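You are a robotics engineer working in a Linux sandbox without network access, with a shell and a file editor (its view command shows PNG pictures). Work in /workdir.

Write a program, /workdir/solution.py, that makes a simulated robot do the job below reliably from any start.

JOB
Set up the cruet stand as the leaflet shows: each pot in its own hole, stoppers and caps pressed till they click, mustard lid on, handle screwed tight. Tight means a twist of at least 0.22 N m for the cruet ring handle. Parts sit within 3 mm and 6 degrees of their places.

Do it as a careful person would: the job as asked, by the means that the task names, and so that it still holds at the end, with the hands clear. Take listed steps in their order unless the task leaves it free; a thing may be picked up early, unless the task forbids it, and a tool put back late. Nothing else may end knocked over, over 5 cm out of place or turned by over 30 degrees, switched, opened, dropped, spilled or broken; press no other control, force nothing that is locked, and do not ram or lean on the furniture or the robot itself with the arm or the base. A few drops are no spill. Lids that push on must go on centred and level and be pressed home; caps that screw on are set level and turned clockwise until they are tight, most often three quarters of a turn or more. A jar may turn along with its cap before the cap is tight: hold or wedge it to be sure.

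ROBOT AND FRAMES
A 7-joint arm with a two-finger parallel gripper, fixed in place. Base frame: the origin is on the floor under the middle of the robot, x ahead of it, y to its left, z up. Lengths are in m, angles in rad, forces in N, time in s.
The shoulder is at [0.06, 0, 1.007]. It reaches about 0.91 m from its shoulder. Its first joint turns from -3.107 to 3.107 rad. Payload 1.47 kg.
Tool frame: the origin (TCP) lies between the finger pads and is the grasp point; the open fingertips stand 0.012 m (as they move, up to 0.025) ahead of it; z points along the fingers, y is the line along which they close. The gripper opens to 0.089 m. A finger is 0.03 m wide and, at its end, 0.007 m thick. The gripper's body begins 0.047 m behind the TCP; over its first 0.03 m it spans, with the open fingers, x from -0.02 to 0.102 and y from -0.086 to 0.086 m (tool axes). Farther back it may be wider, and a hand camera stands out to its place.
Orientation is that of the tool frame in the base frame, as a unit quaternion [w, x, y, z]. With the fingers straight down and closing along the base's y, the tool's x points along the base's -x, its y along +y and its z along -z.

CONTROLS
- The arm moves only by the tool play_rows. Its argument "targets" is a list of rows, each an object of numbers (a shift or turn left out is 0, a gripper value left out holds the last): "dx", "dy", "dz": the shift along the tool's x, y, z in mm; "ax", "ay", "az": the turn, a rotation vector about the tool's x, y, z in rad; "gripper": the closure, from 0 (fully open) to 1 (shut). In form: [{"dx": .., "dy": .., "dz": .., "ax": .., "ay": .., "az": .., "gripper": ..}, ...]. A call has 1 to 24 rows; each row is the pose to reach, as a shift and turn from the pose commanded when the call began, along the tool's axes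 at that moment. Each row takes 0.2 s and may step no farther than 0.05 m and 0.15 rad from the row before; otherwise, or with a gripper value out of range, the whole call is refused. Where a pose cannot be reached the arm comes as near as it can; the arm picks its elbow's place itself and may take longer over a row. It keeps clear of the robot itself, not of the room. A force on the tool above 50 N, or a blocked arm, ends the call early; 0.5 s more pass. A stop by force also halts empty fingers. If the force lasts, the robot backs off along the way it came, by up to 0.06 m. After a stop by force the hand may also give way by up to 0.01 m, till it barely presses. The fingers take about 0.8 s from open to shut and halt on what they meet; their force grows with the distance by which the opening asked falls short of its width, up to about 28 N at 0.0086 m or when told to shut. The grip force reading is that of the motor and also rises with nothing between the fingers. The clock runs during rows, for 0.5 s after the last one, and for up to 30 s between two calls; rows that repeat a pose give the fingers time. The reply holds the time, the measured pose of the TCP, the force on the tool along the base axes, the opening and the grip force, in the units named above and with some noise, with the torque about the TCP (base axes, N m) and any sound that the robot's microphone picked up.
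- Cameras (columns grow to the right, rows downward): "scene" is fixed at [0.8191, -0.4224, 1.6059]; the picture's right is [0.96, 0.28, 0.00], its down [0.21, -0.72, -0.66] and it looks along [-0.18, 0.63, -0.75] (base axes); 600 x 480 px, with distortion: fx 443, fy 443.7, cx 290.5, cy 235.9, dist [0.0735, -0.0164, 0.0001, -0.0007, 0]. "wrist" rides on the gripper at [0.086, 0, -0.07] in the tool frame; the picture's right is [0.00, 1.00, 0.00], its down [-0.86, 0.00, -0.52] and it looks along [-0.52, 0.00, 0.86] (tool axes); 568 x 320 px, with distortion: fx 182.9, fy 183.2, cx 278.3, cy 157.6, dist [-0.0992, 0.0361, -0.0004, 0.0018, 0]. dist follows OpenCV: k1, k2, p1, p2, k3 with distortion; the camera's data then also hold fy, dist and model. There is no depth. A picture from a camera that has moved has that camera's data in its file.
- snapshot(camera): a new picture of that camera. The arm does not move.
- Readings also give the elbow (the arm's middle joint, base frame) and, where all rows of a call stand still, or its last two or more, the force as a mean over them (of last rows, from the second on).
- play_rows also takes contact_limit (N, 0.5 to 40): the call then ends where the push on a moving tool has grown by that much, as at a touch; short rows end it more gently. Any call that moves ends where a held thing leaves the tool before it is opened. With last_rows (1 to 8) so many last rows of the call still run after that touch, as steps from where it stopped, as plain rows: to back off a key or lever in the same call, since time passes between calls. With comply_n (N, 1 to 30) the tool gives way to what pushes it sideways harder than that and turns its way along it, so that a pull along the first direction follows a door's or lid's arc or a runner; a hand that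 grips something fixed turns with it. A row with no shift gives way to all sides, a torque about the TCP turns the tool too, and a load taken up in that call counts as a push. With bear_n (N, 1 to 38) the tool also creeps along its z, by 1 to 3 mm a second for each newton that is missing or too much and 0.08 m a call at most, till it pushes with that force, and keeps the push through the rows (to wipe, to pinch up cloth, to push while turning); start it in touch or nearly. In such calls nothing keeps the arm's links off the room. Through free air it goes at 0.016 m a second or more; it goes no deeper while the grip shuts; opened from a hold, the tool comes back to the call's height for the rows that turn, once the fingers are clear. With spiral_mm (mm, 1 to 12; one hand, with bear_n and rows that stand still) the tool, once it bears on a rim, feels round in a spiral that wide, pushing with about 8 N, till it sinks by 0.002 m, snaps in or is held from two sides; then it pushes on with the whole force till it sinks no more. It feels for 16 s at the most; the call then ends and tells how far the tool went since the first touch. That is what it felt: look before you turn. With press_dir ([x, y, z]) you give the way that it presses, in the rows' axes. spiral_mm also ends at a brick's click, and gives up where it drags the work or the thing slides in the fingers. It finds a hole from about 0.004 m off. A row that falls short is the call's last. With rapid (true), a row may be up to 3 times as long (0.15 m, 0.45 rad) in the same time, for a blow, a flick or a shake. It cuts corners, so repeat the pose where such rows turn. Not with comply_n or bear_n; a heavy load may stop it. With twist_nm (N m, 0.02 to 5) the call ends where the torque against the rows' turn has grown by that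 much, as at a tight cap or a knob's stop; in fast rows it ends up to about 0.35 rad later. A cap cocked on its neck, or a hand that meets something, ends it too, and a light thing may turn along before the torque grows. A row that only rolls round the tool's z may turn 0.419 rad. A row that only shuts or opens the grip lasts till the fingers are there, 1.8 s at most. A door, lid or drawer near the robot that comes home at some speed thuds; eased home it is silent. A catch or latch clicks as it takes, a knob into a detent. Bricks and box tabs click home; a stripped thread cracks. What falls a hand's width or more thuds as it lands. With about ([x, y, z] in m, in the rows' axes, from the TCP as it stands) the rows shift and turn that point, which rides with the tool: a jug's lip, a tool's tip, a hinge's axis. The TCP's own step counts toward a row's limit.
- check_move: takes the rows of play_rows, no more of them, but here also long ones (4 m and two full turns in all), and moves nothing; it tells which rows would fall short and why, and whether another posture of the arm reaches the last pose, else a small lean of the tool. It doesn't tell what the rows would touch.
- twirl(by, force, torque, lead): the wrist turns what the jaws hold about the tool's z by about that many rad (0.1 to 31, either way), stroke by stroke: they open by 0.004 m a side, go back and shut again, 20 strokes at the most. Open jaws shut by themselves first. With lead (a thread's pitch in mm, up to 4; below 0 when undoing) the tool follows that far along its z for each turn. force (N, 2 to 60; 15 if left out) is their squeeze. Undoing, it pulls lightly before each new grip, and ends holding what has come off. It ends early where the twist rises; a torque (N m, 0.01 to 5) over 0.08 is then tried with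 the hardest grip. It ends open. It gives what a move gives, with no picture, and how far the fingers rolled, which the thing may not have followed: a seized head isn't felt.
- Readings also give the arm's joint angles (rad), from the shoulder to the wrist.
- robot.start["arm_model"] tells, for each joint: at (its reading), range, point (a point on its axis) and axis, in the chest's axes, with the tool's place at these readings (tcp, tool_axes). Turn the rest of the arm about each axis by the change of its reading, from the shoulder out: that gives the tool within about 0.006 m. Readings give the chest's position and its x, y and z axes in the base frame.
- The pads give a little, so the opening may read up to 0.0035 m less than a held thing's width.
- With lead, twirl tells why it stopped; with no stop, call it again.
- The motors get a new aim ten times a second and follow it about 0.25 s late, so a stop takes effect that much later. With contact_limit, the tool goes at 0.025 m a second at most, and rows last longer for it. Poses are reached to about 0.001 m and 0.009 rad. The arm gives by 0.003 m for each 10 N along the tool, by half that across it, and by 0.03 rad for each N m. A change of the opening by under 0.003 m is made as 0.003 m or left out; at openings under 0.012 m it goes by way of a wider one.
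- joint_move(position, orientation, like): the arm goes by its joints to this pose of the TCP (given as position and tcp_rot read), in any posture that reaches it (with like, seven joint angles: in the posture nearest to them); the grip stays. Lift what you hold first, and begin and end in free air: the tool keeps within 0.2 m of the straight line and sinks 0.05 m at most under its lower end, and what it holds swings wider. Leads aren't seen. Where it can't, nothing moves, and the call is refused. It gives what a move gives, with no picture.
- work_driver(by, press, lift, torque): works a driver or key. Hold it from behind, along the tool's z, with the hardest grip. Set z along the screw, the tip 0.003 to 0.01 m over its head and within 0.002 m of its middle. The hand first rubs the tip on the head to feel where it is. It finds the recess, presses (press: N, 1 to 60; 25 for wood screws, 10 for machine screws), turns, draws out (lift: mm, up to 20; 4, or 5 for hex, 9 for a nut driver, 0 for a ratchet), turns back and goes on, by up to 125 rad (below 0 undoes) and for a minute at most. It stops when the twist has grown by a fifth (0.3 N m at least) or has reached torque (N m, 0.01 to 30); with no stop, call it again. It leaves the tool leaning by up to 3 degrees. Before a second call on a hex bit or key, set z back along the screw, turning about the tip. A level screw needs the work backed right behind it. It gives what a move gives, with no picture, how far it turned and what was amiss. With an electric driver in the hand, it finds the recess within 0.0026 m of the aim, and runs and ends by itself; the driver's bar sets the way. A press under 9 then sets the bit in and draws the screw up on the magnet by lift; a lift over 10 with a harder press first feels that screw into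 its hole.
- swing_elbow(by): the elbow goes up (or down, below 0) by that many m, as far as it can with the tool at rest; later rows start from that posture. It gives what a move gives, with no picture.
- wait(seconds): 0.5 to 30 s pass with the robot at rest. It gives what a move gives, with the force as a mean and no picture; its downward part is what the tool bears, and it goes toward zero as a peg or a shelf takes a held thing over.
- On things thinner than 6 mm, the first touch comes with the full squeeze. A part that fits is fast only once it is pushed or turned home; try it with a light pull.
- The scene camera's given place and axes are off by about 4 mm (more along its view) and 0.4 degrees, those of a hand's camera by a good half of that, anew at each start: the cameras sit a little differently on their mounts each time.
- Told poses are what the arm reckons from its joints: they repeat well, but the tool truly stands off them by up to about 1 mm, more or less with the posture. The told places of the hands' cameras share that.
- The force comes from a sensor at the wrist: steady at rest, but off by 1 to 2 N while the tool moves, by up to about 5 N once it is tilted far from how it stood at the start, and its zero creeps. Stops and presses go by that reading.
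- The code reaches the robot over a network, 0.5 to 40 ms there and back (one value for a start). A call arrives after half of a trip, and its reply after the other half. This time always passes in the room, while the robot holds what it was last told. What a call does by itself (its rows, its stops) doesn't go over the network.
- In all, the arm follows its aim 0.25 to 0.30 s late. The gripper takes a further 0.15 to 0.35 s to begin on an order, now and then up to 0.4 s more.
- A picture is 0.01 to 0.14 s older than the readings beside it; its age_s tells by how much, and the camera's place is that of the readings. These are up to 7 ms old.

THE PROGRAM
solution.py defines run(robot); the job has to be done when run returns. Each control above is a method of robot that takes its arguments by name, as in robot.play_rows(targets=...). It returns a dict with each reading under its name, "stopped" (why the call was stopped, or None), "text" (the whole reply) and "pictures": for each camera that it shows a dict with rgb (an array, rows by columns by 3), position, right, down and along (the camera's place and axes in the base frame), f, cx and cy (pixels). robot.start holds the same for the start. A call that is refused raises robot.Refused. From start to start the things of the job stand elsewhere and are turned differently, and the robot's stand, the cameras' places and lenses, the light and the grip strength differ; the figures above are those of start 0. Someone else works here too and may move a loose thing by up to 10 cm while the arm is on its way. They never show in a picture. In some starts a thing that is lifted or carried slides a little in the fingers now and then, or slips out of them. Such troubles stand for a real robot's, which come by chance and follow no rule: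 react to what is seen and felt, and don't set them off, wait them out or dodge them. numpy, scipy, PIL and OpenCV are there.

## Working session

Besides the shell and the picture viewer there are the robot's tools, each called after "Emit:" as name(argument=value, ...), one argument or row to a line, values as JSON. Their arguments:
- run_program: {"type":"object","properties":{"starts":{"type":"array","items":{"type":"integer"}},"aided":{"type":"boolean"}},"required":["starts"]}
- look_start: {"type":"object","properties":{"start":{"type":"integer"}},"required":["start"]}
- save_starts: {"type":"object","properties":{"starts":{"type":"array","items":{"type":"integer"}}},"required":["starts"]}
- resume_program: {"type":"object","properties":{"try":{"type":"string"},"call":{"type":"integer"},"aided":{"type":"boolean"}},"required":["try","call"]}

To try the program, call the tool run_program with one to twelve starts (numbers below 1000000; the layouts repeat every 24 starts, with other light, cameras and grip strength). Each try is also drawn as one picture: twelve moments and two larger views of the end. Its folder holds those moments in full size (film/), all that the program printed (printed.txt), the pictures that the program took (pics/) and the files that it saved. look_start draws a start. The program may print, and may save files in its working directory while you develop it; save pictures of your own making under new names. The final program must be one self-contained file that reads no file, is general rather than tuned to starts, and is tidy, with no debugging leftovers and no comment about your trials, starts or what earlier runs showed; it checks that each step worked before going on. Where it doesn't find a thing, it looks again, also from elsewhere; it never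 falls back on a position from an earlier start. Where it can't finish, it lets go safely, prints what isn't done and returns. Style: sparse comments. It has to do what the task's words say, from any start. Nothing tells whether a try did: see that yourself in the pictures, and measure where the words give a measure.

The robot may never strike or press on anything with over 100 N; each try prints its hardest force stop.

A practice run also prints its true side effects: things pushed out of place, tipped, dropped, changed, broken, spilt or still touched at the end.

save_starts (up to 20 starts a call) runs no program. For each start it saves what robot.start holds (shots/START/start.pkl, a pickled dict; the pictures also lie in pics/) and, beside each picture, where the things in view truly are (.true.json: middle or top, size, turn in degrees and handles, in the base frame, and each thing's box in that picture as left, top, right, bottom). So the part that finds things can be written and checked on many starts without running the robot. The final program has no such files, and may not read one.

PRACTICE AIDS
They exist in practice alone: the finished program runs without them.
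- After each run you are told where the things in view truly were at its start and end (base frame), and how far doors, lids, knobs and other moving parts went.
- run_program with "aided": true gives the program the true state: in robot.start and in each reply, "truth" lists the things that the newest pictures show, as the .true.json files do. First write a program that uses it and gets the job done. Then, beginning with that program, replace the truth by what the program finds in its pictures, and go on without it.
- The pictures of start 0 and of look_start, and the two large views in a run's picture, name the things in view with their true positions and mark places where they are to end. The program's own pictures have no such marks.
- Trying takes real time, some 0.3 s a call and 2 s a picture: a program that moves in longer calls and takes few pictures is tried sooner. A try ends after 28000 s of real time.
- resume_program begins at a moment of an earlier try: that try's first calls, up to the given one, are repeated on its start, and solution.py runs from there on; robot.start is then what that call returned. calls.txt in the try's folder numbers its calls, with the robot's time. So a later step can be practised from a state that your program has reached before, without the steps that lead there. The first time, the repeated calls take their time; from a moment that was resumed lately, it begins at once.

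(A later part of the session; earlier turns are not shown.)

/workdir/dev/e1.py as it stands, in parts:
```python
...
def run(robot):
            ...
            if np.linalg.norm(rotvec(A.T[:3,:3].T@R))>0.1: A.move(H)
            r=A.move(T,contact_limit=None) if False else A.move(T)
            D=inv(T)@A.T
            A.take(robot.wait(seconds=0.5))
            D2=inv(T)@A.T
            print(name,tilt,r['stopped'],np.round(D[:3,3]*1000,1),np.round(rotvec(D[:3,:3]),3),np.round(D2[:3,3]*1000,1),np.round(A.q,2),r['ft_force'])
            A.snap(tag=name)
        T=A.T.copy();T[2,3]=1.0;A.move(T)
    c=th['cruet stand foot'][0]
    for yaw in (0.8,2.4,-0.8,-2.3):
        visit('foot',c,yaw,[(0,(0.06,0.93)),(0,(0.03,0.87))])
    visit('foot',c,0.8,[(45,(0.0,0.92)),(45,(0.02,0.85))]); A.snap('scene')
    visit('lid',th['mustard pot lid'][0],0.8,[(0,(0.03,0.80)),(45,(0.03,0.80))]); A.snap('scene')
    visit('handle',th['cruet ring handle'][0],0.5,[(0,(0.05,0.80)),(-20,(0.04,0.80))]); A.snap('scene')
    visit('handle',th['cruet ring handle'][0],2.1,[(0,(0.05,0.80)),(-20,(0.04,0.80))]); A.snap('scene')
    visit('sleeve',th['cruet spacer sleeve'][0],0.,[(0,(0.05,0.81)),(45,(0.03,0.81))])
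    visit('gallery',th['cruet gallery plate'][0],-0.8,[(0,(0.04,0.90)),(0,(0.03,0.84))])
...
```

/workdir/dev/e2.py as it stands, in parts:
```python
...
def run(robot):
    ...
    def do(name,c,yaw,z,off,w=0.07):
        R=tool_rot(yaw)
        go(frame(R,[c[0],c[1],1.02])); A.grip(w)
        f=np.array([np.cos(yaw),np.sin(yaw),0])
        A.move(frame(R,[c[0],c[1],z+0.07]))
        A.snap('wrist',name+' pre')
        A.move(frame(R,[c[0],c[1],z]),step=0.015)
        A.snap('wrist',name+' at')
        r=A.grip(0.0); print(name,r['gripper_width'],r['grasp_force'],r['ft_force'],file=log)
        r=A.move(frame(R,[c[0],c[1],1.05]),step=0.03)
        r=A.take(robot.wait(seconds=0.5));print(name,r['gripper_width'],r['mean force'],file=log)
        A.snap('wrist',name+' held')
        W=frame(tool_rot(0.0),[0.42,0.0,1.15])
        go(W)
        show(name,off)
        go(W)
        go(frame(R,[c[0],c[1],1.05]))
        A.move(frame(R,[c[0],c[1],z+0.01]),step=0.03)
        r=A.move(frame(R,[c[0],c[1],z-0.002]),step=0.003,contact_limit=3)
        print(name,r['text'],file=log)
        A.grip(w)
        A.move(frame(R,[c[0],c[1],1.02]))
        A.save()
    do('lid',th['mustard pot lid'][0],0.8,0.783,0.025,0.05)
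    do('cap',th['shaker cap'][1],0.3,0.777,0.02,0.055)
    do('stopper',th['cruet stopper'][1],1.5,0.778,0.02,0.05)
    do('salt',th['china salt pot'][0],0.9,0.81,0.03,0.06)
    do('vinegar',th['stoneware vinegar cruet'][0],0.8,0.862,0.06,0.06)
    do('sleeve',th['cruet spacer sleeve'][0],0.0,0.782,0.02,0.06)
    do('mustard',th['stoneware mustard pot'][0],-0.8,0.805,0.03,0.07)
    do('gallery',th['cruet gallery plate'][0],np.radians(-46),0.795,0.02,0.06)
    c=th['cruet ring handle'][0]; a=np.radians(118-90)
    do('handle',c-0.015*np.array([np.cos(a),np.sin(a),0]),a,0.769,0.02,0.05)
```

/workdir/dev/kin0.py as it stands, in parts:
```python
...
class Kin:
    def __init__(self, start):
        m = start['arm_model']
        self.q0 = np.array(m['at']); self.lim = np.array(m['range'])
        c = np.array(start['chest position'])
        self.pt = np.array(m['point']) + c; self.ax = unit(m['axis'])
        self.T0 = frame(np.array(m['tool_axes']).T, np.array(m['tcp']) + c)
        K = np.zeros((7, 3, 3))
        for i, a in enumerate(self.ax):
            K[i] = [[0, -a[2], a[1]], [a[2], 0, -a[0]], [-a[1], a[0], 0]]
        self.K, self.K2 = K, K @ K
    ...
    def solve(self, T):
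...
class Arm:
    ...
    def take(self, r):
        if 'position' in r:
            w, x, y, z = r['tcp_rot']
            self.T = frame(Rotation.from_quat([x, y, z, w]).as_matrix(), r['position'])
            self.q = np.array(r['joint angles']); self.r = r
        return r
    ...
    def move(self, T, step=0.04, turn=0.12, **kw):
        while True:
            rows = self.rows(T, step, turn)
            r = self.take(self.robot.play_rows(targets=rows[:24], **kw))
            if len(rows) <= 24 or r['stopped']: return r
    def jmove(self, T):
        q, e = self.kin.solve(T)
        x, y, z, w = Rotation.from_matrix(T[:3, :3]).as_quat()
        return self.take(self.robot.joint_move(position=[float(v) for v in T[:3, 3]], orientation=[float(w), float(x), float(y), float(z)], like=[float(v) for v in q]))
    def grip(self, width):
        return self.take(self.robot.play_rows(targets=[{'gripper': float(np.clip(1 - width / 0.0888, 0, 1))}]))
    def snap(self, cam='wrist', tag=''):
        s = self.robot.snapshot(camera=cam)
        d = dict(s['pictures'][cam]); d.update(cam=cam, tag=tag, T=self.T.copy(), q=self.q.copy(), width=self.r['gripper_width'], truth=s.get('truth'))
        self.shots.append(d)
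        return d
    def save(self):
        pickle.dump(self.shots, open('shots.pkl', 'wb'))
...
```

View /workdir/view/a.png

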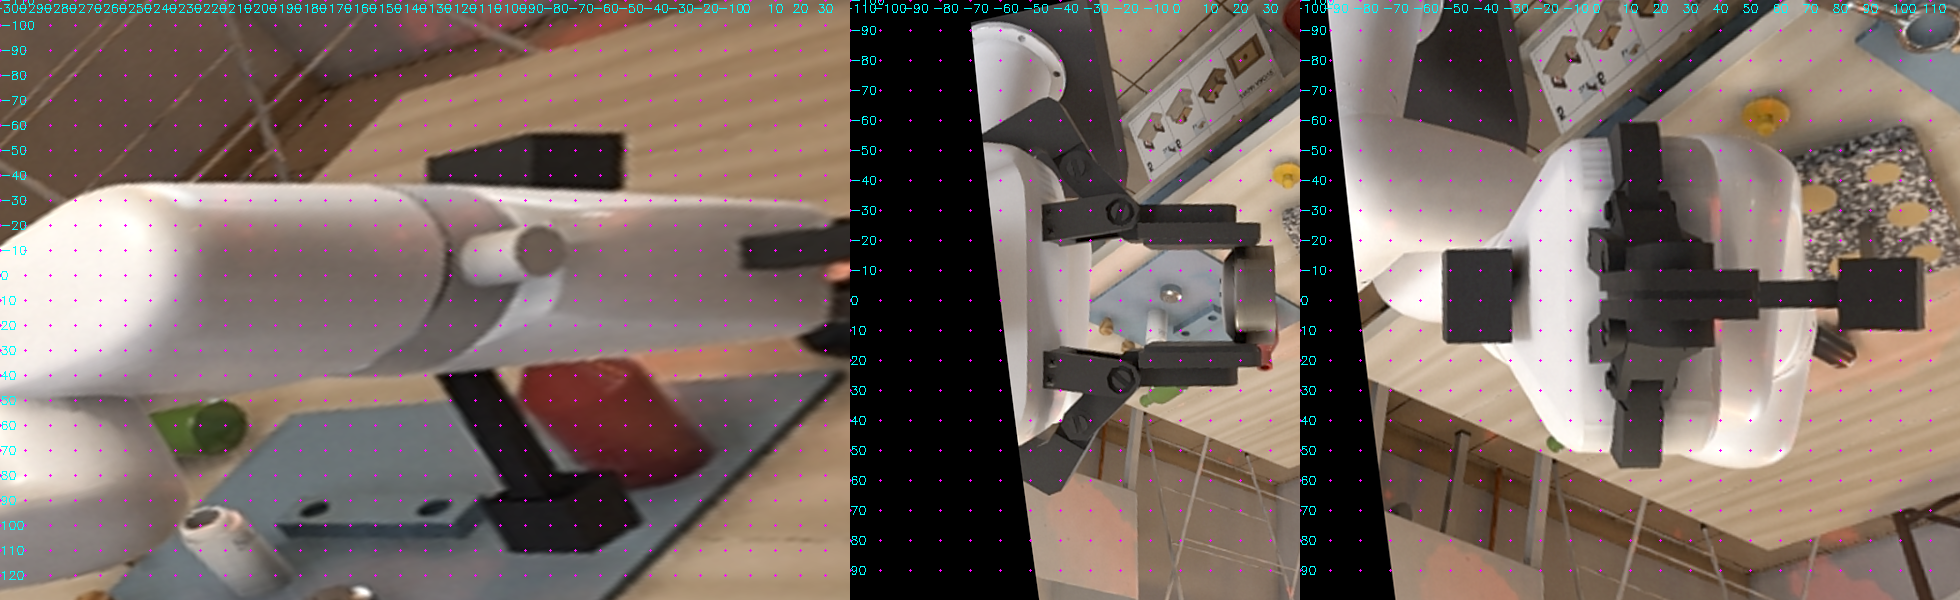

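```bash
cd /workdir/dev; cat > p1_base.py <<'EOF'
"""Sets up the cruet stand: sleeve, gallery, pots, lid and caps, cruets, stoppers, ring handle."""
import base64
import io
import itertools
from dataclasses import dataclass, field

import cv2
import numpy as np
from scipy.spatial.transform import Rotation

MM = 1e-3
DEG = np.pi / 180
UP = np.array([0.0, 0.0, 1.0])
TABLE = 0.74
OPEN = 0.0888


class Trouble(Exception):
    """A step did not work out; it may be tried again."""


# ---------------------------------------------------------------- geometry

def norm(v):
    return np.sqrt((np.asarray(v) ** 2).sum(-1))


def unit(v):
    return np.asarray(v) / (norm(v)[..., None] + 1e-12)


def rot(vec):
    return Rotation.from_rotvec(vec).as_matrix()


def rotvec(R):
    return Rotation.from_matrix(R).as_rotvec()


def frame(R=np.eye(3), p=(0.0, 0.0, 0.0)):
    R, p = np.asarray(R), np.asarray(p)
    T = np.zeros(np.broadcast_shapes(R.shape[:-2], p.shape[:-1]) + (4, 4))
    T[..., :3, :3], T[..., :3, 3], T[..., 3, 3] = R, p, 1
    return T


def inv(T):
    R = np.swapaxes(T[..., :3, :3], -1, -2)
    return frame(R, -(R @ T[..., :3, 3:])[..., 0])


def apply(T, points):
    """Points (n, 3) or (3,) through one pose, or (n, 3) through many."""
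    shift = T[..., :3, 3] if T.ndim == 2 else T[..., None, :3, 3]
    return np.asarray(points) @ np.swapaxes(T[..., :3, :3], -1, -2) + shift


def shifted(T, by):
    return frame(p=by) @ T


def turn_z(angle):
    return frame(rot(np.multiply.outer(angle, UP)))


def heading(v):
    return np.arctan2(v[..., 1], v[..., 0])


def level(angle):
    return np.stack([np.cos(angle), np.sin(angle), 0 * angle], -1)


def angle_between(a, b):
    return np.arccos(np.clip((unit(a) * unit(b)).sum(-1), -1, 1))


def swing(a, b):
    """The smallest rotation that takes direction a to direction b."""
    n = np.cross(a, b)
    if norm(n) < 1e-9:
        n = np.cross(a, [0.6, 0.8, 0.1])
    return rot(unit(n) * angle_between(a, b))


def tool_rot(yaw, tilt=0.0):
    """Fingers down, the camera looking toward yaw; tilt swings the fingers that way."""
    return rot([0, 0, yaw]) @ rot([0, -tilt, 0]) @ np.diag([-1.0, 1.0, -1.0])


# ---------------------------------------------------------------- shapes, as signed distances

def box(p, centre, half, corner=0.0):
    q = np.abs(p - np.multiply(centre, MM)) - np.multiply(half, MM)
    flat = q[..., :2] + corner * MM
    side = norm(np.maximum(flat, 0)) + np.minimum(flat.max(-1), 0) - corner * MM
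    return np.hypot(np.maximum(side, 0), np.maximum(q[..., 2], 0)) + np.minimum(np.maximum(side, q[..., 2]), 0)


class Turned:
    """A solid of revolution about z, from its outline (radius, height) in mm."""
    STEP, RIM = 0.25, 30.0

    def __init__(self, outline):
        line = np.array(outline, float)
        self.outline = line * MM
        r = np.arange(0, line[:, 0].max() + self.RIM, self.STEP)
        z = np.arange(-self.RIM, line[-1, 1] + self.RIM, self.STEP)
        p = np.stack(np.meshgrid(r, z, indexing='ij'), -1)
        line = np.vstack([[0, line[0, 1]], line, [0, line[-1, 1]]])
        d = np.full(p.shape[:2], np.inf)
        for a, b in zip(line, line[1:]):
            t = np.clip((p - a) @ (b - a) / ((b - a) @ (b - a) + 1e-12), 0, 1)
            d = np.minimum(d, norm(p - a - t[..., None] * (b - a)))
        inside = p[..., 0] < np.interp(z, line[1:-1, 1], line[1:-1, 0], left=-1, right=-1)
        self.table = (np.where(inside, -d, d) * MM).astype(np.float32)

    def __call__(self, p):
        u = np.hypot(p[..., 0], p[..., 1]) / (self.STEP * MM)
        v = (p[..., 2] / MM + self.RIM) / self.STEP
        rows, cols = self.table.shape
        uc, vc = np.minimum(u, rows - 1.001), np.clip(v, 0, cols - 1.001)
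        i, j = uc.astype(np.intp), vc.astype(np.intp)
        a, b, t, k = uc - i, vc - j, self.table.ravel(), i * cols + j
        d = (t[k] * (1 - b) + t[k + 1] * b) * (1 - a) + (t[k + cols] * (1 - b) + t[k + cols + 1] * b) * a
        return d + np.hypot(u - uc, v - vc) * self.STEP * MM
EOF
cat > p2_shapes.py <<'EOF'
from p1_base import *  # DEV


SHAKER = Turned([(14.5, 0), (16.5, 2), (16.5, 56), (13.3, 56.1), (13.3, 62.5), (12, 64)])
CRUET = Turned([(21, 0), (23.5, 3), (23.5, 68), (21, 74), (12.5, 85), (10.7, 90), (10.7, 107), (12.5, 109),
                (12.5, 114)])
STEM = Turned([(12.5, 0), (12.5, 23), (6, 31), (6, 75), (3, 78)])
STUD = Turned([(6, 77), (4, 79), (4, 93), (1, 98)])
TURNED = {
    'sleeve': Turned([(14, 0), (14, 28)]),
    'mustard': Turned([(18, 0), (20, 2), (20, 54)]),
    'salt': SHAKER, 'pepper': SHAKER, 'oil': CRUET, 'vinegar': CRUET,
    'lid': Turned([(14, 0), (16, 2), (16, 6), (20, 6.1), (20, 9), (5.5, 12), (5, 16), (7.8, 20), (7.8, 24), (4, 28)]),
    'cap': Turned([(17, 0), (17, 13), (12.5, 17), (5, 18)]),
    'stopper': Turned([(5.5, 0), (7, 10), (10, 12), (12, 19), (10, 25), (5, 28)]),
}
RING_HEIGHT, RING_RADIUS, RING_WIRE = 98.5 * MM, 22 * MM, 4.5 * MM
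# Where each pot goes, in mm on the foot (y toward the cruets), and the radii of its pad and hole.
SEATS = {'mustard': (0, -39, 18, 21), 'pepper': (66, -36, 14.7, 17.5), 'salt': (-66, -36, 14.7, 17.5),
         'vinegar': (58, 30, 21.5, 24.5), 'oil': (-58, 30, 21.5, 24.5)}
FOOT_TOP = 22 * MM


def handle_shape(p):
    wire = np.hypot(np.hypot(p[..., 0], p[..., 2] - RING_HEIGHT) - RING_RADIUS, p[..., 1]) - RING_WIRE
    return np.minimum(STEM(p), wire)


def gallery_shape(p):
    plate = box(p, (0, 0, 3), (94, 64.5, 3))
    for x, y, _, hole in SEATS.values():
        plate = np.maximum(plate, hole * MM - np.hypot(p[..., 0] - x * MM, p[..., 1] - y * MM))
    return np.minimum(plate, box(p, (0, 0, 15), (13, 13, 15)))


def foot_shape(p):
    return np.minimum(np.minimum(box(p, (0, 0, 11), (100, 70, 11), 14), box(p, (0, 0, 39), (6, 6, 38))), STUD(p))


def board_shape(p):
    return box(p, (0, 0, 4), (135, 140, 4))


def leaflet_shape(p):
    face = (-p[..., 1] - 96 * MM) * np.cos(20 * DEG) + p[..., 2] * np.sin(20 * DEG)
    return np.maximum(box(p, (0, 0, 132), (210, 97, 133)), face)


@dataclass
class Kind:
    shape: object
    height: float
    radius: float

    @property
    def bound(self):
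        return np.hypot(self.height / 2, self.radius)


KINDS = {name: Kind(s, s.outline[-1, 1], s.outline[:, 0].max()) for name, s in TURNED.items()}
KINDS.update(handle=Kind(handle_shape, 0.125, 0.0265), gallery=Kind(gallery_shape, 0.03, 0.115),
             foot=Kind(foot_shape, 0.098, 0.122), board=Kind(board_shape, 0.008, 0.195),
             leaflet=Kind(leaflet_shape, 0.265, 0.232))


@dataclass(eq=False)
class Thing:
    kind: str
    T: np.ndarray
    placed: bool = False

    @property
    def axis(self):
        return self.T[:3, 2]

    @property
    def middle(self):
        return self.at(KINDS[self.kind].height / 2)

    def at(self, height):
        return self.T[:3, 3] + height * self.axis

    def distance(self, points):
        return KINDS[self.kind].shape(apply(inv(self.T), points))


# ---------------------------------------------------------------- the hand

def tip_depth(width):
    return np.sqrt(0.055 ** 2 - (width / 2 - 0.009) ** 2) - 0.0299


def hand_balls(width):
    """The hand as balls (x, y, z, radius) in the tool frame: first the pads, then the rest."""
    w, t = width / 2 / MM, tip_depth(width) / MM
    pads = [(x, w + y, t - z, 0) for x in (-15, -7.5, 0, 7.5, 15) for y in (0, 7) for z in (0, 7, 14, 22, 30, 38)]
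    links = [(x, w + 10, t - z, 4) for x in (-8, 0, 8) for z in (11, 19, 28, 37)]
    links += [(x, w + 11, t - 46, 9) for x in (-8, 8)] + [(x, (w + 31) / 2 + 2, (t - 122) / 2 + 8, 8) for x in (-8, 8)]
    links += [(0, w + 19, t - 54, 12), (0, w + 27, t - 63, 13), (0, w + 34, t - 76, 16)]
    links += [(x, y, -58, 14) for x in (-9, 9) for y in (0, 14, 28, 42)]
    links += [(x, y, -82, 22) for x in (-12, 12) for y in (0, 18, 36)]
    links += [(x, y, -115, 30) for x in (-11, 11) for y in (0, 24)] + [(0, 55, -145, 20)]
    links += [(-43, 6, -92, 20), (-43, 6, -115, 20), (90, 4, -80, 24), (68, 0, -105, 14), (50, 0, -122, 14)]
    both = [np.vstack([part, np.multiply(part, (1, -1, 1, 1))]) * MM for part in (np.array(pads), np.array(links))]
    return both[0], both[1]
EOF
cat > e3.py <<'EOF'
import os,pickle
from p2_shapes import *
import kin0
NAMES={'cruet stand foot':'foot','cruet spacer sleeve':'sleeve','cruet gallery plate':'gallery','stoneware oil cruet':'oil','stoneware vinegar cruet':'vinegar','china salt pot':'salt','china pepper pot':'pepper','stoneware mustard pot':'mustard','mustard pot lid':'lid','cruet stopper':'stopper','shaker cap':'cap','cruet ring handle':'handle','cruet gallery board':'gboard','cruet pot board':'pboard','cruet stand leaflet':'leaflet'}
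def run(robot):
    start=int(os.getcwd().split('start')[-1])
    A=kin0.Arm(robot); lf=open('log.txt','w',buffering=1)
    def log(*a): print(*a,file=lf)
    def brief(tag,r):
        extra=[l for l in r['text'].split('\n') if not l.startswith(('clock','position','tcp_rot','ft_force','moment','gripper_w','grasp_f','joint','elbow','chest','mean'))]
        log(tag,r['clock'],r['position'],r['ft_force'],r['moment'],r['gripper_width'],[e[:150] for e in extra])
    th={}
    def upd(tr):
        new={}
        for t in tr: new.setdefault(NAMES[t['name']],[]).append(t)
        for k,v in new.items():
            if k not in('cap','stopper') or k not in th: th[k]=v
        return new
    upd(robot.start['truth']); C=lambda k,i=0: np.array(th[k][i]['centre'])
    def report(k):
        n=upd(A.snap('wrist',k+' done')['truth']); log('   TRUTH',k,[(t['centre'],t['yaw'],t['tilt']) for t in n.get(k,[])])
    def go(T):
        q,e=A.kin.solve(T)
        try:
            t0=A.r['clock'];q0=A.q;A.jmove(T); log('  jm %.1fs dq %.2f err'%(A.r['clock']-t0,np.abs(A.q-q0).max()),np.round(A.q-q,2)) if np.abs(A.q-q).max()>0.05 else 0
        except robot.Refused: log('refused',np.round(A.q,2),np.round(q,2)); A.move(T)
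    def pick(k,c,yaw,z,w):
        R=tool_rot(yaw)
        go(frame(R,[c[0],c[1],max(z+0.09,0.95)])); A.grip(w)
        A.move(frame(R,[c[0],c[1],z+0.05])); A.snap('wrist',k+' pre')
        A.move(frame(R,[c[0],c[1],z]),step=0.015); A.move(frame(R,[c[0],c[1],z]))
        r=A.grip(0.0); brief(k+' grasp',r); off=A.T[:3,3]-c
        A.move(frame(R,[c[0],c[1],0.99])); A.snap('wrist',k+' held')
        return R.T@off*[1,0,1]
    def put(k,g,yaw,off,rise,w,limit=5,press=False,err=0):
        R=tool_rot(yaw); p=g+R@off+err*1e-3*np.array([0.6,0.8,0])
        go(frame(R,[p[0],p[1],max(0.99,p[2]+rise+0.03)])); A.snap('wrist',k+' over')
        T=frame(R,p+UP*(rise+0.004)); A.move(T); A.move(T); A.snap('wrist',k+' above')
        log(k,'aim',np.round(p,4))
        r=A.move(frame(R,p-UP*0.002),step=0.003,contact_limit=limit); brief(k+' down',r)
        if A.T[2,3]>p[2]+(0.005 if press else 0.003):
            A.snap('wrist',k+' stuck')
            r=A.take(robot.play_rows(targets=[{}]*3,bear_n=8,spiral_mm=5)); brief(k+' spiral',r)
            T=A.T.copy();T[2,3]=p[2]-0.002
            r=A.move(T,step=0.003,contact_limit=limit,comply_n=2); brief(k+' down2',r)
        if press:
            T=A.T.copy();T[2,3]-=0.02
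            r=A.move(T,step=0.002,contact_limit=30); brief(k+' push',r)
        A.snap('wrist',k+' in')
        r=A.grip(w); brief(k+' open',r)
        top=A.T.copy()
        A.move(shifted(A.T,UP*0.06)); report(k)
        if press:
            A.grip(0.0)
            A.move(frame(R,[g[0],g[1],g[2]+0.024+0.025]))
            r=A.move(frame(R,[g[0],g[1],g[2]+0.01]),step=0.002,contact_limit=40); brief(k+' press',r)
            A.move(shifted(A.T,UP*0.07)); A.grip(w); report(k)
        T=A.T.copy();T[2,3]=0.99;A.move(T); A.save()
    if start==2:
        cam=robot.start['pictures']['scene']
        d=unit(unit(np.array([0.06,0,1.1])-cam['position'])*0.45+cam['along']); P=cam['position']+0.26*d
        for k,i,yaw,z,w in (('mustard',0,0.0,0.805,0.07),('stopper',0,1.5,0.791,0.05)):
            c=C(k,i)
            pick(k,c,yaw,z,w); H=A.T.copy()
            go(frame(tool_rot(0.8),[0.35,0.25,1.0]));go(frame(tool_rot(0.0),[0.42,0.0,1.15]))
            z0=unit(np.cross(d,UP)); z0*=np.sign(z0@(P-np.array([0.06,0,1.0])))
            for j,lean in enumerate((0,0.7,1.3,0,-0.8)):
                zz=unit(z0*np.cos(lean)-d*np.sin(lean)); x=unit(d-zz*(d@zz)); T=frame(np.c_[x,np.cross(zz,x),zz],P-zz*0.03)
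                go(T) if j==0 else A.move(T)
                A.take(robot.wait(seconds=0.5)); A.snap('scene',k)
            go(frame(tool_rot(0.0),[0.42,0.0,1.15]));go(frame(tool_rot(0.8),[0.35,0.25,1.0]));go(H)
            A.move(frame(H[:3,:3],[c[0],c[1],z]),step=0.02);A.grip(w);A.move(H);A.save()
        return
    err={1:0,25:1.2,49:2.5}.get(start,0)
    fy=np.radians(th['foot'][0]['yaw']); F=frame(rot(UP*fy),C('foot')*[1,1,0]+UP*TABLE)
    G=lambda x,y,z: apply(F,np.array([x,y,z])*MM)
    off=pick('sleeve',C('sleeve'),0.0,0.787,0.05); put('sleeve',G(0,0,36),0.3,off,0.078,0.045,err=err)
    gy=np.radians(th['gallery'][0]['yaw'])
    off=pick('gallery',C('gallery'),gy+np.pi/2,0.795,0.05); put('gallery',G(0,0,65),fy+np.pi/2,off,0.05,0.045,err=err)
    for k,z,w,hc in (('mustard',0.811,0.056,27),('pepper',0.812,0.049,32),('salt',0.812,0.049,32)):
        off=pick(k,C(k),0.8 if k!='mustard' else 0,z,w+0.01); put(k,G(*SEATS[k][:2],22+hc),fy+np.pi/2 if k=='mustard' else fy+np.pi/2,off,0.036,w,err=err)
    for i,k in enumerate(('pepper','salt')):
        off=pick('cap',C('cap',i),0.8 if i else 2.2,0.7765,0.05); put('cap',C(k)+UP*0.033,fy+np.pi/2,off,0.009,0.05,press=True,err=err)
    for k in ('vinegar','oil'):
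        off=pick(k,C(k),0.8,C(k)[2]+0.018,0.066); put(k,G(*SEATS[k][:2],22+57),fy+np.pi/2,off,0.08,0.06,err=err)
    for i,k in enumerate(('vinegar','oil')):
        off=pick('stopper',C('stopper',i),0.8,0.7845,0.045); put('stopper',C(k)+UP*(0.057+0.003),fy+np.pi/2,off,0.013,0.04,press=True,err=err)
    # handle
    t=th['handle'][0]; hd=np.radians(t['yaw']-90); ti=np.radians(t['tilt']); a=level(hd)*np.sin(ti)+UP*np.cos(ti)
    base=C('handle')-a*0.0625
    y=level(hd+np.pi/2); b=np.cross(y,a); b*=-np.sign(b[2]); al=np.radians(40)
    z=-a*np.cos(al)+b*np.sin(al); x=np.cross(y,z)
    if x[2]<0: x,y=-x,-y
    R=np.c_[x,y,z]; corner=R@np.array([-0.015,0,0.025]); p=base+a*0.052; p[2]=TABLE+0.002; p=p-corner
    T=frame(R,p); go(shifted(T,UP*0.15)); A.grip(0.035); A.move(shifted(T,UP*0.04)); A.snap('wrist','handle pre')
    r=A.move(T,step=0.005,contact_limit=5); brief('handle at',r); brief('handle grasp',A.grip(0))
    H=inv(A.T)@frame(swing(UP,a),base); H[1,3]=0
    A.move(shifted(A.T,UP*0.2)); A.snap('wrist','handle held')
    best=None
    for ang in np.arange(0,360,5)*DEG:
        T=frame(rot(UP*ang),G(0,0,80))@inv(H); s=T[:3,2]@F[:3,1]
        if best is None or s>best[0]: best=(s,T)
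    T=shifted(best[1],err*1e-3*np.array([0.6,0.8,0])); log('handle aim',T[:3,3])
    go(shifted(T,UP*0.12)); A.snap('wrist','handle over');A.move(shifted(T,UP*0.024));A.move(shifted(T,UP*0.024)); A.snap('wrist','handle above'); A.snap('scene')
    r=A.move(shifted(T,-UP*0.002),step=0.003,contact_limit=5); brief('handle down',r); report('handle')
    A.grip(0.03); report('handle')
    A.move(A.T@frame(p=[0,0,-0.06])); A.move(shifted(A.T,UP*0.12)); report('handle');A.snap('scene'); A.save()
    t=th['handle'][0]; R=tool_rot(np.radians(t['yaw'])); c=C('handle')
    if np.cos(np.radians(t['yaw'])-0.5)<0: R=tool_rot(np.radians(t['yaw'])+np.pi)
    go(frame(R,c+UP*0.14)); A.snap('wrist','handle top'); A.move(frame(R,c+UP*0.062),step=0.01,contact_limit=5); brief('ring',A.grip(0)); report('handle')
    r=A.move(shifted(A.T,-UP*0.01),step=0.002,contact_limit=5); brief('ring down',r)
    for i in range(3):
        r=A.take(robot.twirl(by=12,force=28,torque=0.35,lead=2)); brief('twirl',r); log(r['text'].split('\n')[-1]); report('handle'); A.save()
    A.grip(0.04); A.move(shifted(A.T,UP*0.08)); report('handle'); report('foot'); A.snap('scene'); A.save()
EOF
cat > ../solution.py <<'EOF'
import sys; sys.path.insert(0,'/workdir/dev')
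from e3 import run
EOF
python3 -c "import e3"
```

```text
(no output)
```

Emit:
run_program(
  starts=[1,25,49,2],
  aided=true,
)

```text
start 1: the program ran to its end; ended at 450 s after 300 calls; force stops 0; side effects: none; picture: runs/009_start1/film.png
truly, at the start (base frame, m): cruet stand foot middle [0.472, 0.249, 0.789], turned -43.0 degrees; cruet spacer sleeve middle [0.745, -0.052, 0.762], turned -159.0 degrees; cruet gallery plate middle [0.681, 0.066, 0.771], turned -45.0 degrees; stoneware oil cruet middle [0.291, 0.448, 0.805], turned -33.0 degrees; stoneware vinegar cruet middle [0.445, 0.486, 0.797], turned 142.0 degrees; china salt pot middle [0.298, 0.351, 0.78], turned 80.0 degrees; china pepper pot middle [0.111, 0.352, 0.78], turned -178.0 degrees; stoneware mustard pot middle [0.591, -0.089, 0.775], turned -161.0 degrees; mustard pot lid middle [0.509, -0.054, 0.759], turned 133.0 degrees; cruet stopper middle [0.187, 0.407, 0.762], turned 153.0 degrees; cruet stopper middle [0.223, 0.299, 0.762], turned -176.0 degrees; shaker cap middle [0.396, 0.406, 0.757], turned -166.0 degrees; shaker cap middle [0.142, 0.473, 0.757], turned 174.0 degrees; cruet ring handle middle [0.355, 0.133, 0.749], turned 153.0 degrees; cruet pot board middle [0.223, 0.43, 0.751], turned -52.0 degrees
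truly, at the end (base frame, m): cruet stand foot middle [0.473, 0.247, 0.789], turned -43.0 degrees; cruet gallery plate middle [0.472, 0.246, 0.805], turned -43.0 degrees; stoneware oil cruet middle [0.45, 0.308, 0.819], turned -32.0 degrees; stoneware vinegar cruet middle [0.536, 0.229, 0.819], turned 145.0 degrees; china salt pot middle [0.256, 0.327, 0.765], turned -150.0 degrees; china pepper pot middle [0.496, 0.175, 0.794], turned -168.0 degrees; stoneware mustard pot middle [0.447, 0.218, 0.789], turned -109.0 degrees; mustard pot lid middle [0.509, -0.054, 0.759], turned 133.0 degrees; cruet stopper middle [0.536, 0.229, 0.879], turned 153.0 degrees; cruet stopper middle [0.45, 0.308, 0.879], turned -174.0 degrees; shaker cap middle [0.496, 0.175, 0.827], turned 124.0 degrees; shaker cap middle [0.317, 0.363, 0.757], turned 64.0 degrees; cruet ring handle middle [0.355, 0.133, 0.749], turned 153.0 degrees; cruet gallery board middle [0.64, 0.025, 0.75], turned -45.0 degrees; cruet pot board middle [0.223, 0.43, 0.751], turned -52.0 degrees

start 25: the program ran to its end; ended at 581 s after 299 calls; force stops 0; side effects: none; picture: runs/009_start25/film.png
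truly, at the start (base frame, m): cruet stand foot middle [0.472, 0.248, 0.789], turned -43.0 degrees; cruet spacer sleeve middle [0.745, -0.052, 0.762], turned -159.0 degrees; cruet gallery plate middle [0.681, 0.066, 0.771], turned -45.0 degrees; stoneware oil cruet middle [0.291, 0.448, 0.805], turned -33.0 degrees; stoneware vinegar cruet middle [0.446, 0.486, 0.797], turned 142.0 degrees; china salt pot middle [0.298, 0.351, 0.78], turned 80.0 degrees; china pepper pot middle [0.111, 0.352, 0.78], turned -178.0 degrees; stoneware mustard pot middle [0.591, -0.089, 0.775], turned -161.0 degrees; mustard pot lid middle [0.509, -0.054, 0.759], turned 133.0 degrees; cruet stopper middle [0.188, 0.407, 0.762], turned 153.0 degrees; cruet stopper middle [0.223, 0.299, 0.762], turned -176.0 degrees; shaker cap middle [0.396, 0.406, 0.757], turned -166.0 degrees; shaker cap middle [0.143, 0.473, 0.757], turned 174.0 degrees; cruet ring handle middle [0.355, 0.133, 0.749], turned 153.0 degrees; cruet pot board middle [0.223, 0.43, 0.751], turned -52.0 degrees
truly, at the end (base frame, m): cruet stand foot middle [0.471, 0.248, 0.789], turned -43.0 degrees; cruet spacer sleeve middle [0.472, 0.248, 0.776], turned -141.0 degrees; cruet gallery plate middle [0.68, 0.068, 0.771], turned -46.0 degrees; stoneware oil cruet middle [0.281, 0.468, 0.805], turned -32.0 degrees; stoneware vinegar cruet middle [0.537, 0.233, 0.819], turned 142.0 degrees; china salt pot middle [0.249, 0.344, 0.78], turned 84.0 degrees; china pepper pot middle [0.505, 0.182, 0.794], turned -176.0 degrees; stoneware mustard pot middle [0.447, 0.221, 0.789], turned -114.0 degrees; mustard pot lid middle [0.509, -0.054, 0.759], turned 133.0 degrees; cruet stopper middle [0.537, 0.233, 0.879], turned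 153.0 degrees; cruet stopper middle [0.281, 0.468, 0.865], turned -176.0 degrees; shaker cap middle [0.505, 0.182, 0.827], turned 122.0 degrees; shaker cap middle [0.249, 0.344, 0.813], turned -179.0 degrees; cruet ring handle middle [0.471, 0.248, 0.887], turned -121.0 degrees; cruet stand leaflet middle [0.815, 0.239, 0.873], turned -48.0 degrees; cruet gallery board middle [0.64, 0.025, 0.75], turned -45.0 degrees

start 49: the program ran to its end; ended at 447 s after 308 calls; force stops 0; side effects: cr cap1 on the floor; picture: runs/009_start49/film.png
truly, at the start (base frame, m): cruet stand foot middle [0.472, 0.248, 0.789], turned -43.0 degrees; cruet spacer sleeve middle [0.745, -0.052, 0.762], turned -159.0 degrees; cruet gallery plate middle [0.681, 0.066, 0.771], turned -45.0 degrees; stoneware oil cruet middle [0.291, 0.448, 0.805], turned -33.0 degrees; stoneware vinegar cruet middle [0.446, 0.486, 0.797], turned 142.0 degrees; china salt pot middle [0.298, 0.351, 0.78], turned 80.0 degrees; china pepper pot middle [0.111, 0.352, 0.78], turned -178.0 degrees; stoneware mustard pot middle [0.591, -0.089, 0.775], turned -161.0 degrees; mustard pot lid middle [0.509, -0.054, 0.759], turned 133.0 degrees; cruet stopper middle [0.188, 0.407, 0.762], turned 153.0 degrees; cruet stopper middle [0.223, 0.299, 0.762], turned -176.0 degrees; shaker cap middle [0.396, 0.406, 0.757], turned -166.0 degrees; shaker cap middle [0.143, 0.473, 0.757], turned 174.0 degrees; cruet ring handle middle [0.355, 0.133, 0.749], turned 153.0 degrees; cruet pot board middle [0.223, 0.43, 0.751], turned -52.0 degrees
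truly, at the end (base frame, m):

start 2: the program ran to its end; ended at 107 s after 65 calls; force stops 0; side effects: none; picture: runs/009_start2/film.png
truly, at the start (base frame, m): cruet stand foot middle [0.476, 0.311, 0.789], turned 67.0 degrees; cruet spacer sleeve middle [0.633, -0.088, 0.762], turned -179.0 degrees; cruet gallery plate middle [0.683, 0.131, 0.771], turned -46.0 degrees; stoneware oil cruet middle [0.167, 0.732, 0.763], turned -139.0 degrees; stoneware vinegar cruet middle [0.354, 0.472, 0.805], turned 124.0 degrees; china salt pot middle [0.181, 0.491, 0.78], turned 57.0 degrees; china pepper pot middle [0.461, 0.537, 0.756], turned -44.0 degrees; stoneware mustard pot middle [0.736, 0.002, 0.775], turned -35.0 degrees; mustard pot lid middle [0.381, 0.167, 0.754], turned -81.0 degrees; cruet stopper middle [0.096, 0.507, 0.762], turned -121.0 degrees; cruet stopper middle [0.121, 0.583, 0.754], turned 33.0 degrees; shaker cap middle [0.208, 0.426, 0.757], turned 48.0 degrees; shaker cap middle [0.249, 0.355, 0.757], turned 15.0 degrees; cruet ring handle middle [0.467, 0.057, 0.754], turned 118.0 degrees; cruet pot board middle [0.237, 0.498, 0.751], turned -45.0 degrees
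truly, at the end (base frame, m): cruet stand foot middle [0.476, 0.311, 0.789], turned 67.0 degrees; cruet spacer sleeve middle [0.633, -0.088, 0.762], turned -179.0 degrees; cruet gallery plate middle [0.683, 0.131, 0.771], turned -46.0 degrees; stoneware oil cruet middle [0.167, 0.732, 0.763], turned -139.0 degrees; stoneware vinegar cruet middle [0.354, 0.472, 0.805], turned 124.0 degrees; china salt pot middle [0.181, 0.491, 0.78], turned 57.0 degrees; china pepper pot middle [0.461, 0.537, 0.756], turned -44.0 degrees; stoneware mustard pot middle [0.737, 0.002, 0.775], turned -34.0 degrees; mustard pot lid middle [0.381, 0.167, 0.754], turned -81.0 degrees; cruet stopper middle [0.096, 0.506, 0.762], turned -121.0 degrees; cruet stopper middle [0.121, 0.583, 0.754], turned 33.0 degrees; shaker cap middle [0.208, 0.426, 0.757], turned 48.0 degrees; shaker cap middle [0.249, 0.355, 0.757], turned 15.0 degrees; cruet ring handle middle [0.467, 0.057, 0.754], turned 118.0 degrees; cruet pot board middle [0.237, 0.498, 0.751], turned -45.0 degrees
```

```bash
cd /workdir; cat runs/009_start1/log.txt | sed 's/the force on the tool changed by as much as was asked.*/FORCE/' | cut -c1-330
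```

```text
  jm 6.0s dq 4.67 err [ 0.03 -0.   -0.07  0.02  0.06 -0.01 -0.02]
sleeve grasp 12.6 [0.7447, -0.0521, 0.7866] [0.1, 0.3, 0.4] [-0.02, 0.02, 0.0] 0.026 []
  jm 7.4s dq 5.93 err [-0.1   0.    0.1  -0.    0.    0.01  0.  ]
sleeve aim [0.4717 0.2489 0.8006]
sleeve down 30.7 [0.472, 0.2492, 0.8006] [-0.8, -0.4, 1.8] [-0.04, 0.04, -0.01] 0.026 []
sleeve open 31.9 [0.4721, 0.2491, 0.7992] [-0.2, 0.0, -0.1] [0.0, -0.02, 0.0] 0.0452 []
   TRUTH sleeve [([0.473, 0.249, 0.776], -141.0, 0)]
gallery grasp 48.4 [0.6803, 0.0663, 0.7951] [0.4, 0.2, 0.0] [-0.06, 0.02, 0.01] 0.026 []
  jm 2.4s dq 0.71 err [-0.07  0.    0.07 -0.   -0.    0.    0.  ]
gallery aim [0.4718 0.2488 0.8291]
gallery down 57.8 [0.4714, 0.2497, 0.8609] [-0.2, -0.1, 0.5] [-0.01, 0.03, 0.0] 0.026 ["stopped in row 10: FORCE
gallery spiral 65.1 [0.4709, 0.2472, 0.8329] [-0.2, 0.0, -0.4] [0.0, -0.05, 0.0] 0.026 ['the tool went since the first touch: [-0.0004, -0.0026, -0.028]', 'stopped in row 3: it sank and bears again, or is held from two sides; the commanded pose is now the measured one']
gallery down2 66.0 [0.4708, 0.2471, 0.8329] [-0.4, -0.4, 0.3] [0.02, 0.0, 0.0] 0.026 ["stopped in row 2: FORCE
gallery open 67.4 [0.4708, 0.2472, 0.8329] [0.1, -0.2, -0.1] [0.02, 0.02, 0.0] 0.0444 []
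   TRUTH gallery [([0.471, 0.247, 0.805], -43.0, 0)]
mustard grasp 78.3 [0.591, -0.0889, 0.8112] [0.0, 0.1, 0.4] [-0.02, 0.0, 0.0] 0.0396 []
mustard aim [0.4454 0.2205 0.8252]
mustard down 89.2 [0.4454, 0.2208, 0.8252] [-0.9, -0.3, 3.6] [-0.01, 0.04, 0.01] 0.0392 []
mustard open 90.8 [0.4453, 0.2208, 0.8252] [-0.2, 0.3, 0.3] [-0.05, -0.04, 0.0] 0.0556 []
   TRUTH mustard [([0.446, 0.221, 0.789], -110.0, 0)]
pepper grasp 105.9 [0.1114, 0.3517, 0.8125] [-0.4, -0.4, 0.2] [0.04, -0.07, 0.0] 0.0324 []
pepper aim [0.4958 0.1777 0.8265]
pepper down 119.8 [0.4961, 0.1779, 0.8308] [-0.8, 0.3, 0.6] [-0.07, -0.07, 0.0] 0.0324 ["stopped in row 15: FORCE
pepper spiral 137.0 [0.4932, 0.1727, 0.831] [2.5, 5.9, 6.9] [0.1, -0.24, -0.01] 0.0324 ['the tool went since the first touch: [-0.0032, -0.0052, 0.0001]']
pepper down2 137.9 [0.4932, 0.1728, 0.8309] [0.3, 0.9, 0.1] [-0.1, 0.0, 0.0] 0.0324 ["stopped in row 3: FORCE
pepper open 139.1 [0.4931, 0.1728, 0.8308] [0.0, 0.7, -0.1] [-0.12, -0.01, 0.0] 0.0488 []
   TRUTH pepper [([0.493, 0.174, 0.794], -175.0, 0)]
  jm 7.1s dq 5.64 err [-0.1  -0.    0.1   0.    0.01 -0.   -0.01]
salt grasp 154.8 [0.2965, 0.3494, 0.8093] [0.0, 0.1, 0.3] [-0.05, -0.03, 0.0] 0.026 []
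  jm 7.4s dq 5.95 err [-0.06 -0.    0.06  0.    0.01  0.   -0.01]
salt aim [0.3977 0.2661 0.8233]
salt down 168.7 [0.3976, 0.2661, 0.8213] [0.1, 0.2, 0.5] [-0.03, 0.02, 0.0] 0.026 []
salt open 169.9 [0.3977, 0.2661, 0.8213] [0.1, 0.0, 0.6] [0.0, 0.02, 0.0] 0.0488 []
   TRUTH salt [([0.255, 0.326, 0.765], -151.0, 90)]
  jm 2.1s dq 1.15 err [-0.05  0.    0.06 -0.01 -0.01  0.    0.02]
cap grasp 179.7 [0.3961, 0.4057, 0.7768] [0.2, 0.0, 0.4] [-0.01, 0.02, -0.01] 0.0336 []
  jm 1.8s dq 0.88 err [ 0.2   0.   -0.2  -0.01 -0.01  0.01  0.  ]
cap aim [0.4928 0.1738 0.8468]
cap down 187.4 [0.493, 0.1737, 0.8473] [0.1, 0.2, 0.9] [-0.06, 0.0, 0.0] 0.0336 ["stopped in row 6: FORCE
cap push 190.1 [0.496, 0.1747, 0.8413] [-4.9, -2.1, 24.0] [-0.03, 0.14, 0.01] 0.0336 ['heard: snap']
cap open 192.3 [0.4956, 0.1745, 0.8416] [-0.2, 0.2, 0.1] [-0.03, -0.03, 0.0] 0.0504 []
   TRUTH cap [([0.494, 0.174, 0.827], 119.0, 0), ([0.142, 0.473, 0.757], 174.0, 0)]
cap press 200.1 [0.5006, 0.1771, 0.8614] [-5.3, -2.8, 39.0] [-0.19, 0.24, 0.0] 0.0 []
   TRUTH cap [([0.495, 0.174, 0.827], 120.0, 0), ([0.142, 0.473, 0.757], 174.0, 0)]
  jm 6.7s dq 5.25 err [-0.09  0.    0.09 -0.01 -0.01  0.    0.  ]
cap grasp 216.2 [0.1426, 0.4727, 0.7769] [-0.2, 0.4, 0.4] [-0.03, -0.01, 0.0] 0.0336 []
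cap aim [0.2551 0.3261 0.8179]
cap down 222.9 [0.2548, 0.3264, 0.8162] [0.0, 0.1, 0.5] [-0.02, 0.0, 0.0] 0.0336 []
cap push 225.4 [0.2588, 0.3298, 0.8059] [1.9, -2.5, 17.8] [-0.08, -0.04, -0.08] 0.0336 []
cap open 227.3 [0.2588, 0.3297, 0.8058] [0.1, 0.5, 0.4] [-0.08, 0.01, 0.0] 0.0496 []
   TRUTH cap [([0.495, 0.174, 0.827], 120.0, 0), ([0.317, 0.363, 0.757], 64.0, 180)]
cap press 235.0 [0.2557, 0.3264, 0.8085] [-0.2, 0.0, 0.1] [0.01, -0.03, 0.0] 0.0 []
   TRUTH cap [([0.495, 0.174, 0.827], 120.0, 0), ([0.317, 0.363, 0.757], 64.0, 180)]
vinegar grasp 246.9 [0.4452, 0.4862, 0.816] [0.5, -0.2, 3.0] [-0.04, 0.06, 0.0] 0.0468 []
vinegar aim [0.5351 0.2316 0.838 ]
vinegar down 262.1 [0.5356, 0.2326, 0.871] [-0.1, 0.7, 0.3] [-0.03, 0.0, 0.0] 0.0468 ["stopped in row 20: FORCE
vinegar spiral 279.6 [0.5351, 0.227, 0.838] [-0.1, 0.0, 0.5] [0.04, 0.0, 0.0] 0.0464 ['the tool went since the first touch: [-0.0008, -0.0057, -0.0325]', 'stopped in row 3: it sank and bears again, or is held from two sides; the commanded pose is now the measured one']
vinegar down2 280.4 [0.5353, 0.2269, 0.838] [-1.0, -0.7, 3.5] [0.03, 0.13, 0.02] 0.0464 []
vinegar open 282.4 [0.5351, 0.2269, 0.838] [0.0, 0.1, 0.2] [-0.02, 0.0, 0.0] 0.06 []
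   TRUTH vinegar [([0.536, 0.226, 0.819], 144.0, 0)]
oil grasp 297.6 [0.2914, 0.4484, 0.8242] [-0.8, 0.4, 2.8] [-0.13, -0.11, -0.01] 0.0468 []
  jm 7.3s dq 5.83 err [ 0.05  0.   -0.05 -0.    0.    0.    0.  ]
oil aim [0.4504 0.3109 0.8382]
oil down 312.4 [0.4506, 0.311, 0.8766] [-0.9, -0.2, -0.1] [-0.01, -0.07, 0.0] 0.0464 ["stopped in row 18: FORCE
oil spiral 321.2 [0.4508, 0.3079, 0.8434] [0.0, -0.1, 0.7] [-0.1, -0.06, -0.02] 0.0464 ['the tool went since the first touch: [0.0, -0.0029, -0.0323]', 'stopped in row 3: it sank and bears again, or is held from two sides; the commanded pose is now the measured one']
oil down2 322.2 [0.4508, 0.3079, 0.8434] [0.0, 0.3, 0.2] [-0.03, -0.1, -0.01] 0.0464 ["stopped in row 3: FORCE
oil open 323.6 [0.4508, 0.3079, 0.8434] [-0.3, 0.2, 0.3] [-0.03, -0.05, -0.01] 0.06 []
   TRUTH oil [([0.449, 0.308, 0.819], -33.0, 0)]
  jm 7.1s dq 5.65 err [-0.09 -0.    0.09 -0.    0.01  0.   -0.01]
stopper grasp 338.7 [0.1872, 0.4079, 0.7841] [-0.2, 0.1, 0.1] [-0.02, -0.03, -0.01] 0.0232 []
stopper aim [0.5375 0.2306 0.9011]
stopper down 351.3 [0.5374, 0.2305, 0.9026] [-0.6, 0.1, 0.6] [-0.05, -0.06, -0.01] 0.0232 ["stopped in row 7: FORCE
stopper push 353.8 [0.54, 0.2338, 0.9017] [-7.1, -1.7, 27.9] [0.16, 0.36, -0.06] 0.0236 ['heard: snap']
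stopper open 356.2 [0.5403, 0.2343, 0.9019] [0.4, 0.3, -0.1] [-0.05, 0.05, -0.01] 0.04 []
   TRUTH stopper [([0.536, 0.231, 0.879], 154.0, 0), ([0.223, 0.299, 0.762], -176.0, 0)]
stopper press 363.9 [0.5418, 0.2328, 0.9189] [-1.5, -0.3, 3.3] [-0.02, 0.03, -0.01] 0.0 ["stopped in row 20: FORCE
   TRUTH stopper [([0.536, 0.231, 0.879], 154.0, 0), ([0.223, 0.299, 0.762], -176.0, 0)]
stopper grasp 380.2 [0.223, 0.2987, 0.784] [-0.2, 0.5, 0.1] [-0.08, -0.04, -0.01] 0.0232 []
  jm 7.4s dq 5.87 err [-0.07  0.    0.08 -0.   -0.01  0.    0.01]
stopper aim [0.4489 0.3078 0.901 ]
stopper down 393.0 [0.4486, 0.308, 0.9047] [-0.4, -0.2, 0.5] [0.01, -0.06, -0.01] 0.0232 ["stopped in row 7: FORCE
stopper push 395.7 [0.4526, 0.3107, 0.9018] [-3.4, -2.8, 25.6] [-0.09, 0.13, 0.02] 0.0232 ['heard: snap']
stopper open 397.4 [0.4533, 0.3109, 0.9018] [-0.3, 0.5, -0.4] [-0.08, -0.04, -0.02] 0.04 []
   TRUTH stopper [([0.536, 0.231, 0.879], 154.0, 0), ([0.449, 0.308, 0.879], -176.0, 0)]
stopper press 405.5 [0.455, 0.3125, 0.918] [-0.5, -0.2, 0.1] [0.03, -0.09, -0.01] 0.0 ["stopped in row 20: FORCE
   TRUTH stopper [([0.536, 0.231, 0.879], 153.0, 0), ([0.45, 0.308, 0.879], -176.0, 0)]
handle at 414.9 [0.3643, 0.1356, 0.8087] [-0.3, -0.3, 0.2] [0.04, -0.05, 0.01] 0.0348 ['the wrist leant on something, up to 57 N', 'hardest press of base, trunk or arm so far: 56 N', 'stops so far: 1', 'stopped in row 6: the arm was blocked (hand on something outside); the commanded pose is now the measured one']
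handle grasp 416.3 [0.3641, 0.1358, 0.8086] [-0.4, 0.0, 0.4] [0.03, -0.06, 0.03] 0.0 ['hardest press of base, trunk or arm so far: 56 N', 'stops so far: 1']
handle aim [0.43137919 0.20505121 0.88391629]
handle down 424.9 [0.431, 0.2051, 0.8826] [-0.4, 0.4, -0.1] [-0.02, -0.06, -0.06] 0.0 ['hardest press of base, trunk or arm so far: 56 N', 'stops so far: 1']
   TRUTH handle [([0.355, 0.133, 0.749], 153.0, 95)]
   TRUTH handle [([0.355, 0.133, 0.749], 153.0, 95)]
   TRUTH handle [([0.355, 0.133, 0.749], 153.0, 95)]
ring 439.6 [0.3541, 0.1328, 0.8108] [-0.3, 0.2, 0.5] [-0.04, -0.04, -0.01] 0.0 ['hardest press of base, trunk or arm so far: 56 N', 'stops so far: 1']
   TRUTH handle [([0.355, 0.133, 0.749], 153.0, 95)]
ring down 441.3 [0.3547, 0.1328, 0.8012] [-1.0, 0.3, -0.1] [-0.05, -0.16, -0.01] 0.0 ['hardest press of base, trunk or arm so far: 56 N', 'stops so far: 1']
twirl 443.4 [0.3547, 0.1328, 0.8013] [-1.1, 0.2, 0.1] [-0.04, -0.17, -0.01] 0.0 ['hardest press of base, trunk or arm so far: 56 N', 'stops so far: 1', 'fingers rolled: 0.0', 'strokes: 0', 'stopped: the jaws are shut, and hold nothing']
stopped: the jaws are shut, and hold nothing
   TRUTH handle [([0.355, 0.133, 0.749], 153.0, 95)]
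twirl 445.5 [0.3547, 0.1328, 0.8013] [-0.9, 0.2, -0.2] [-0.03, -0.14, -0.01] 0.0 ['hardest press of base, trunk or arm so far: 56 N', 'stops so far: 1', 'fingers rolled: 0.0', 'strokes: 0', 'stopped: the jaws are shut, and hold nothing']
stopped: the jaws are shut, and hold nothing
   TRUTH handle [([0.355, 0.133, 0.749], 153.0, 95)]
twirl 447.6 [0.3547, 0.1328, 0.8013] [-0.9, 0.3, 0.0] [-0.04, -0.14, -0.01] 0.0 ['hardest press of base, trunk or arm so far: 56 N', 'stops so far: 1', 'fingers rolled: 0.0', 'strokes: 0', 'stopped: the jaws are shut, and hold nothing']
stopped: the jaws are shut, and hold nothing
   TRUTH handle [([0.355, 0.133, 0.749], 153.0, 95)]
   TRUTH handle [([0.355, 0.133, 0.749], 153.0, 95)]
   TRUTH foot [([0.473, 0.247, 0.789], -43.0, 0)]
```

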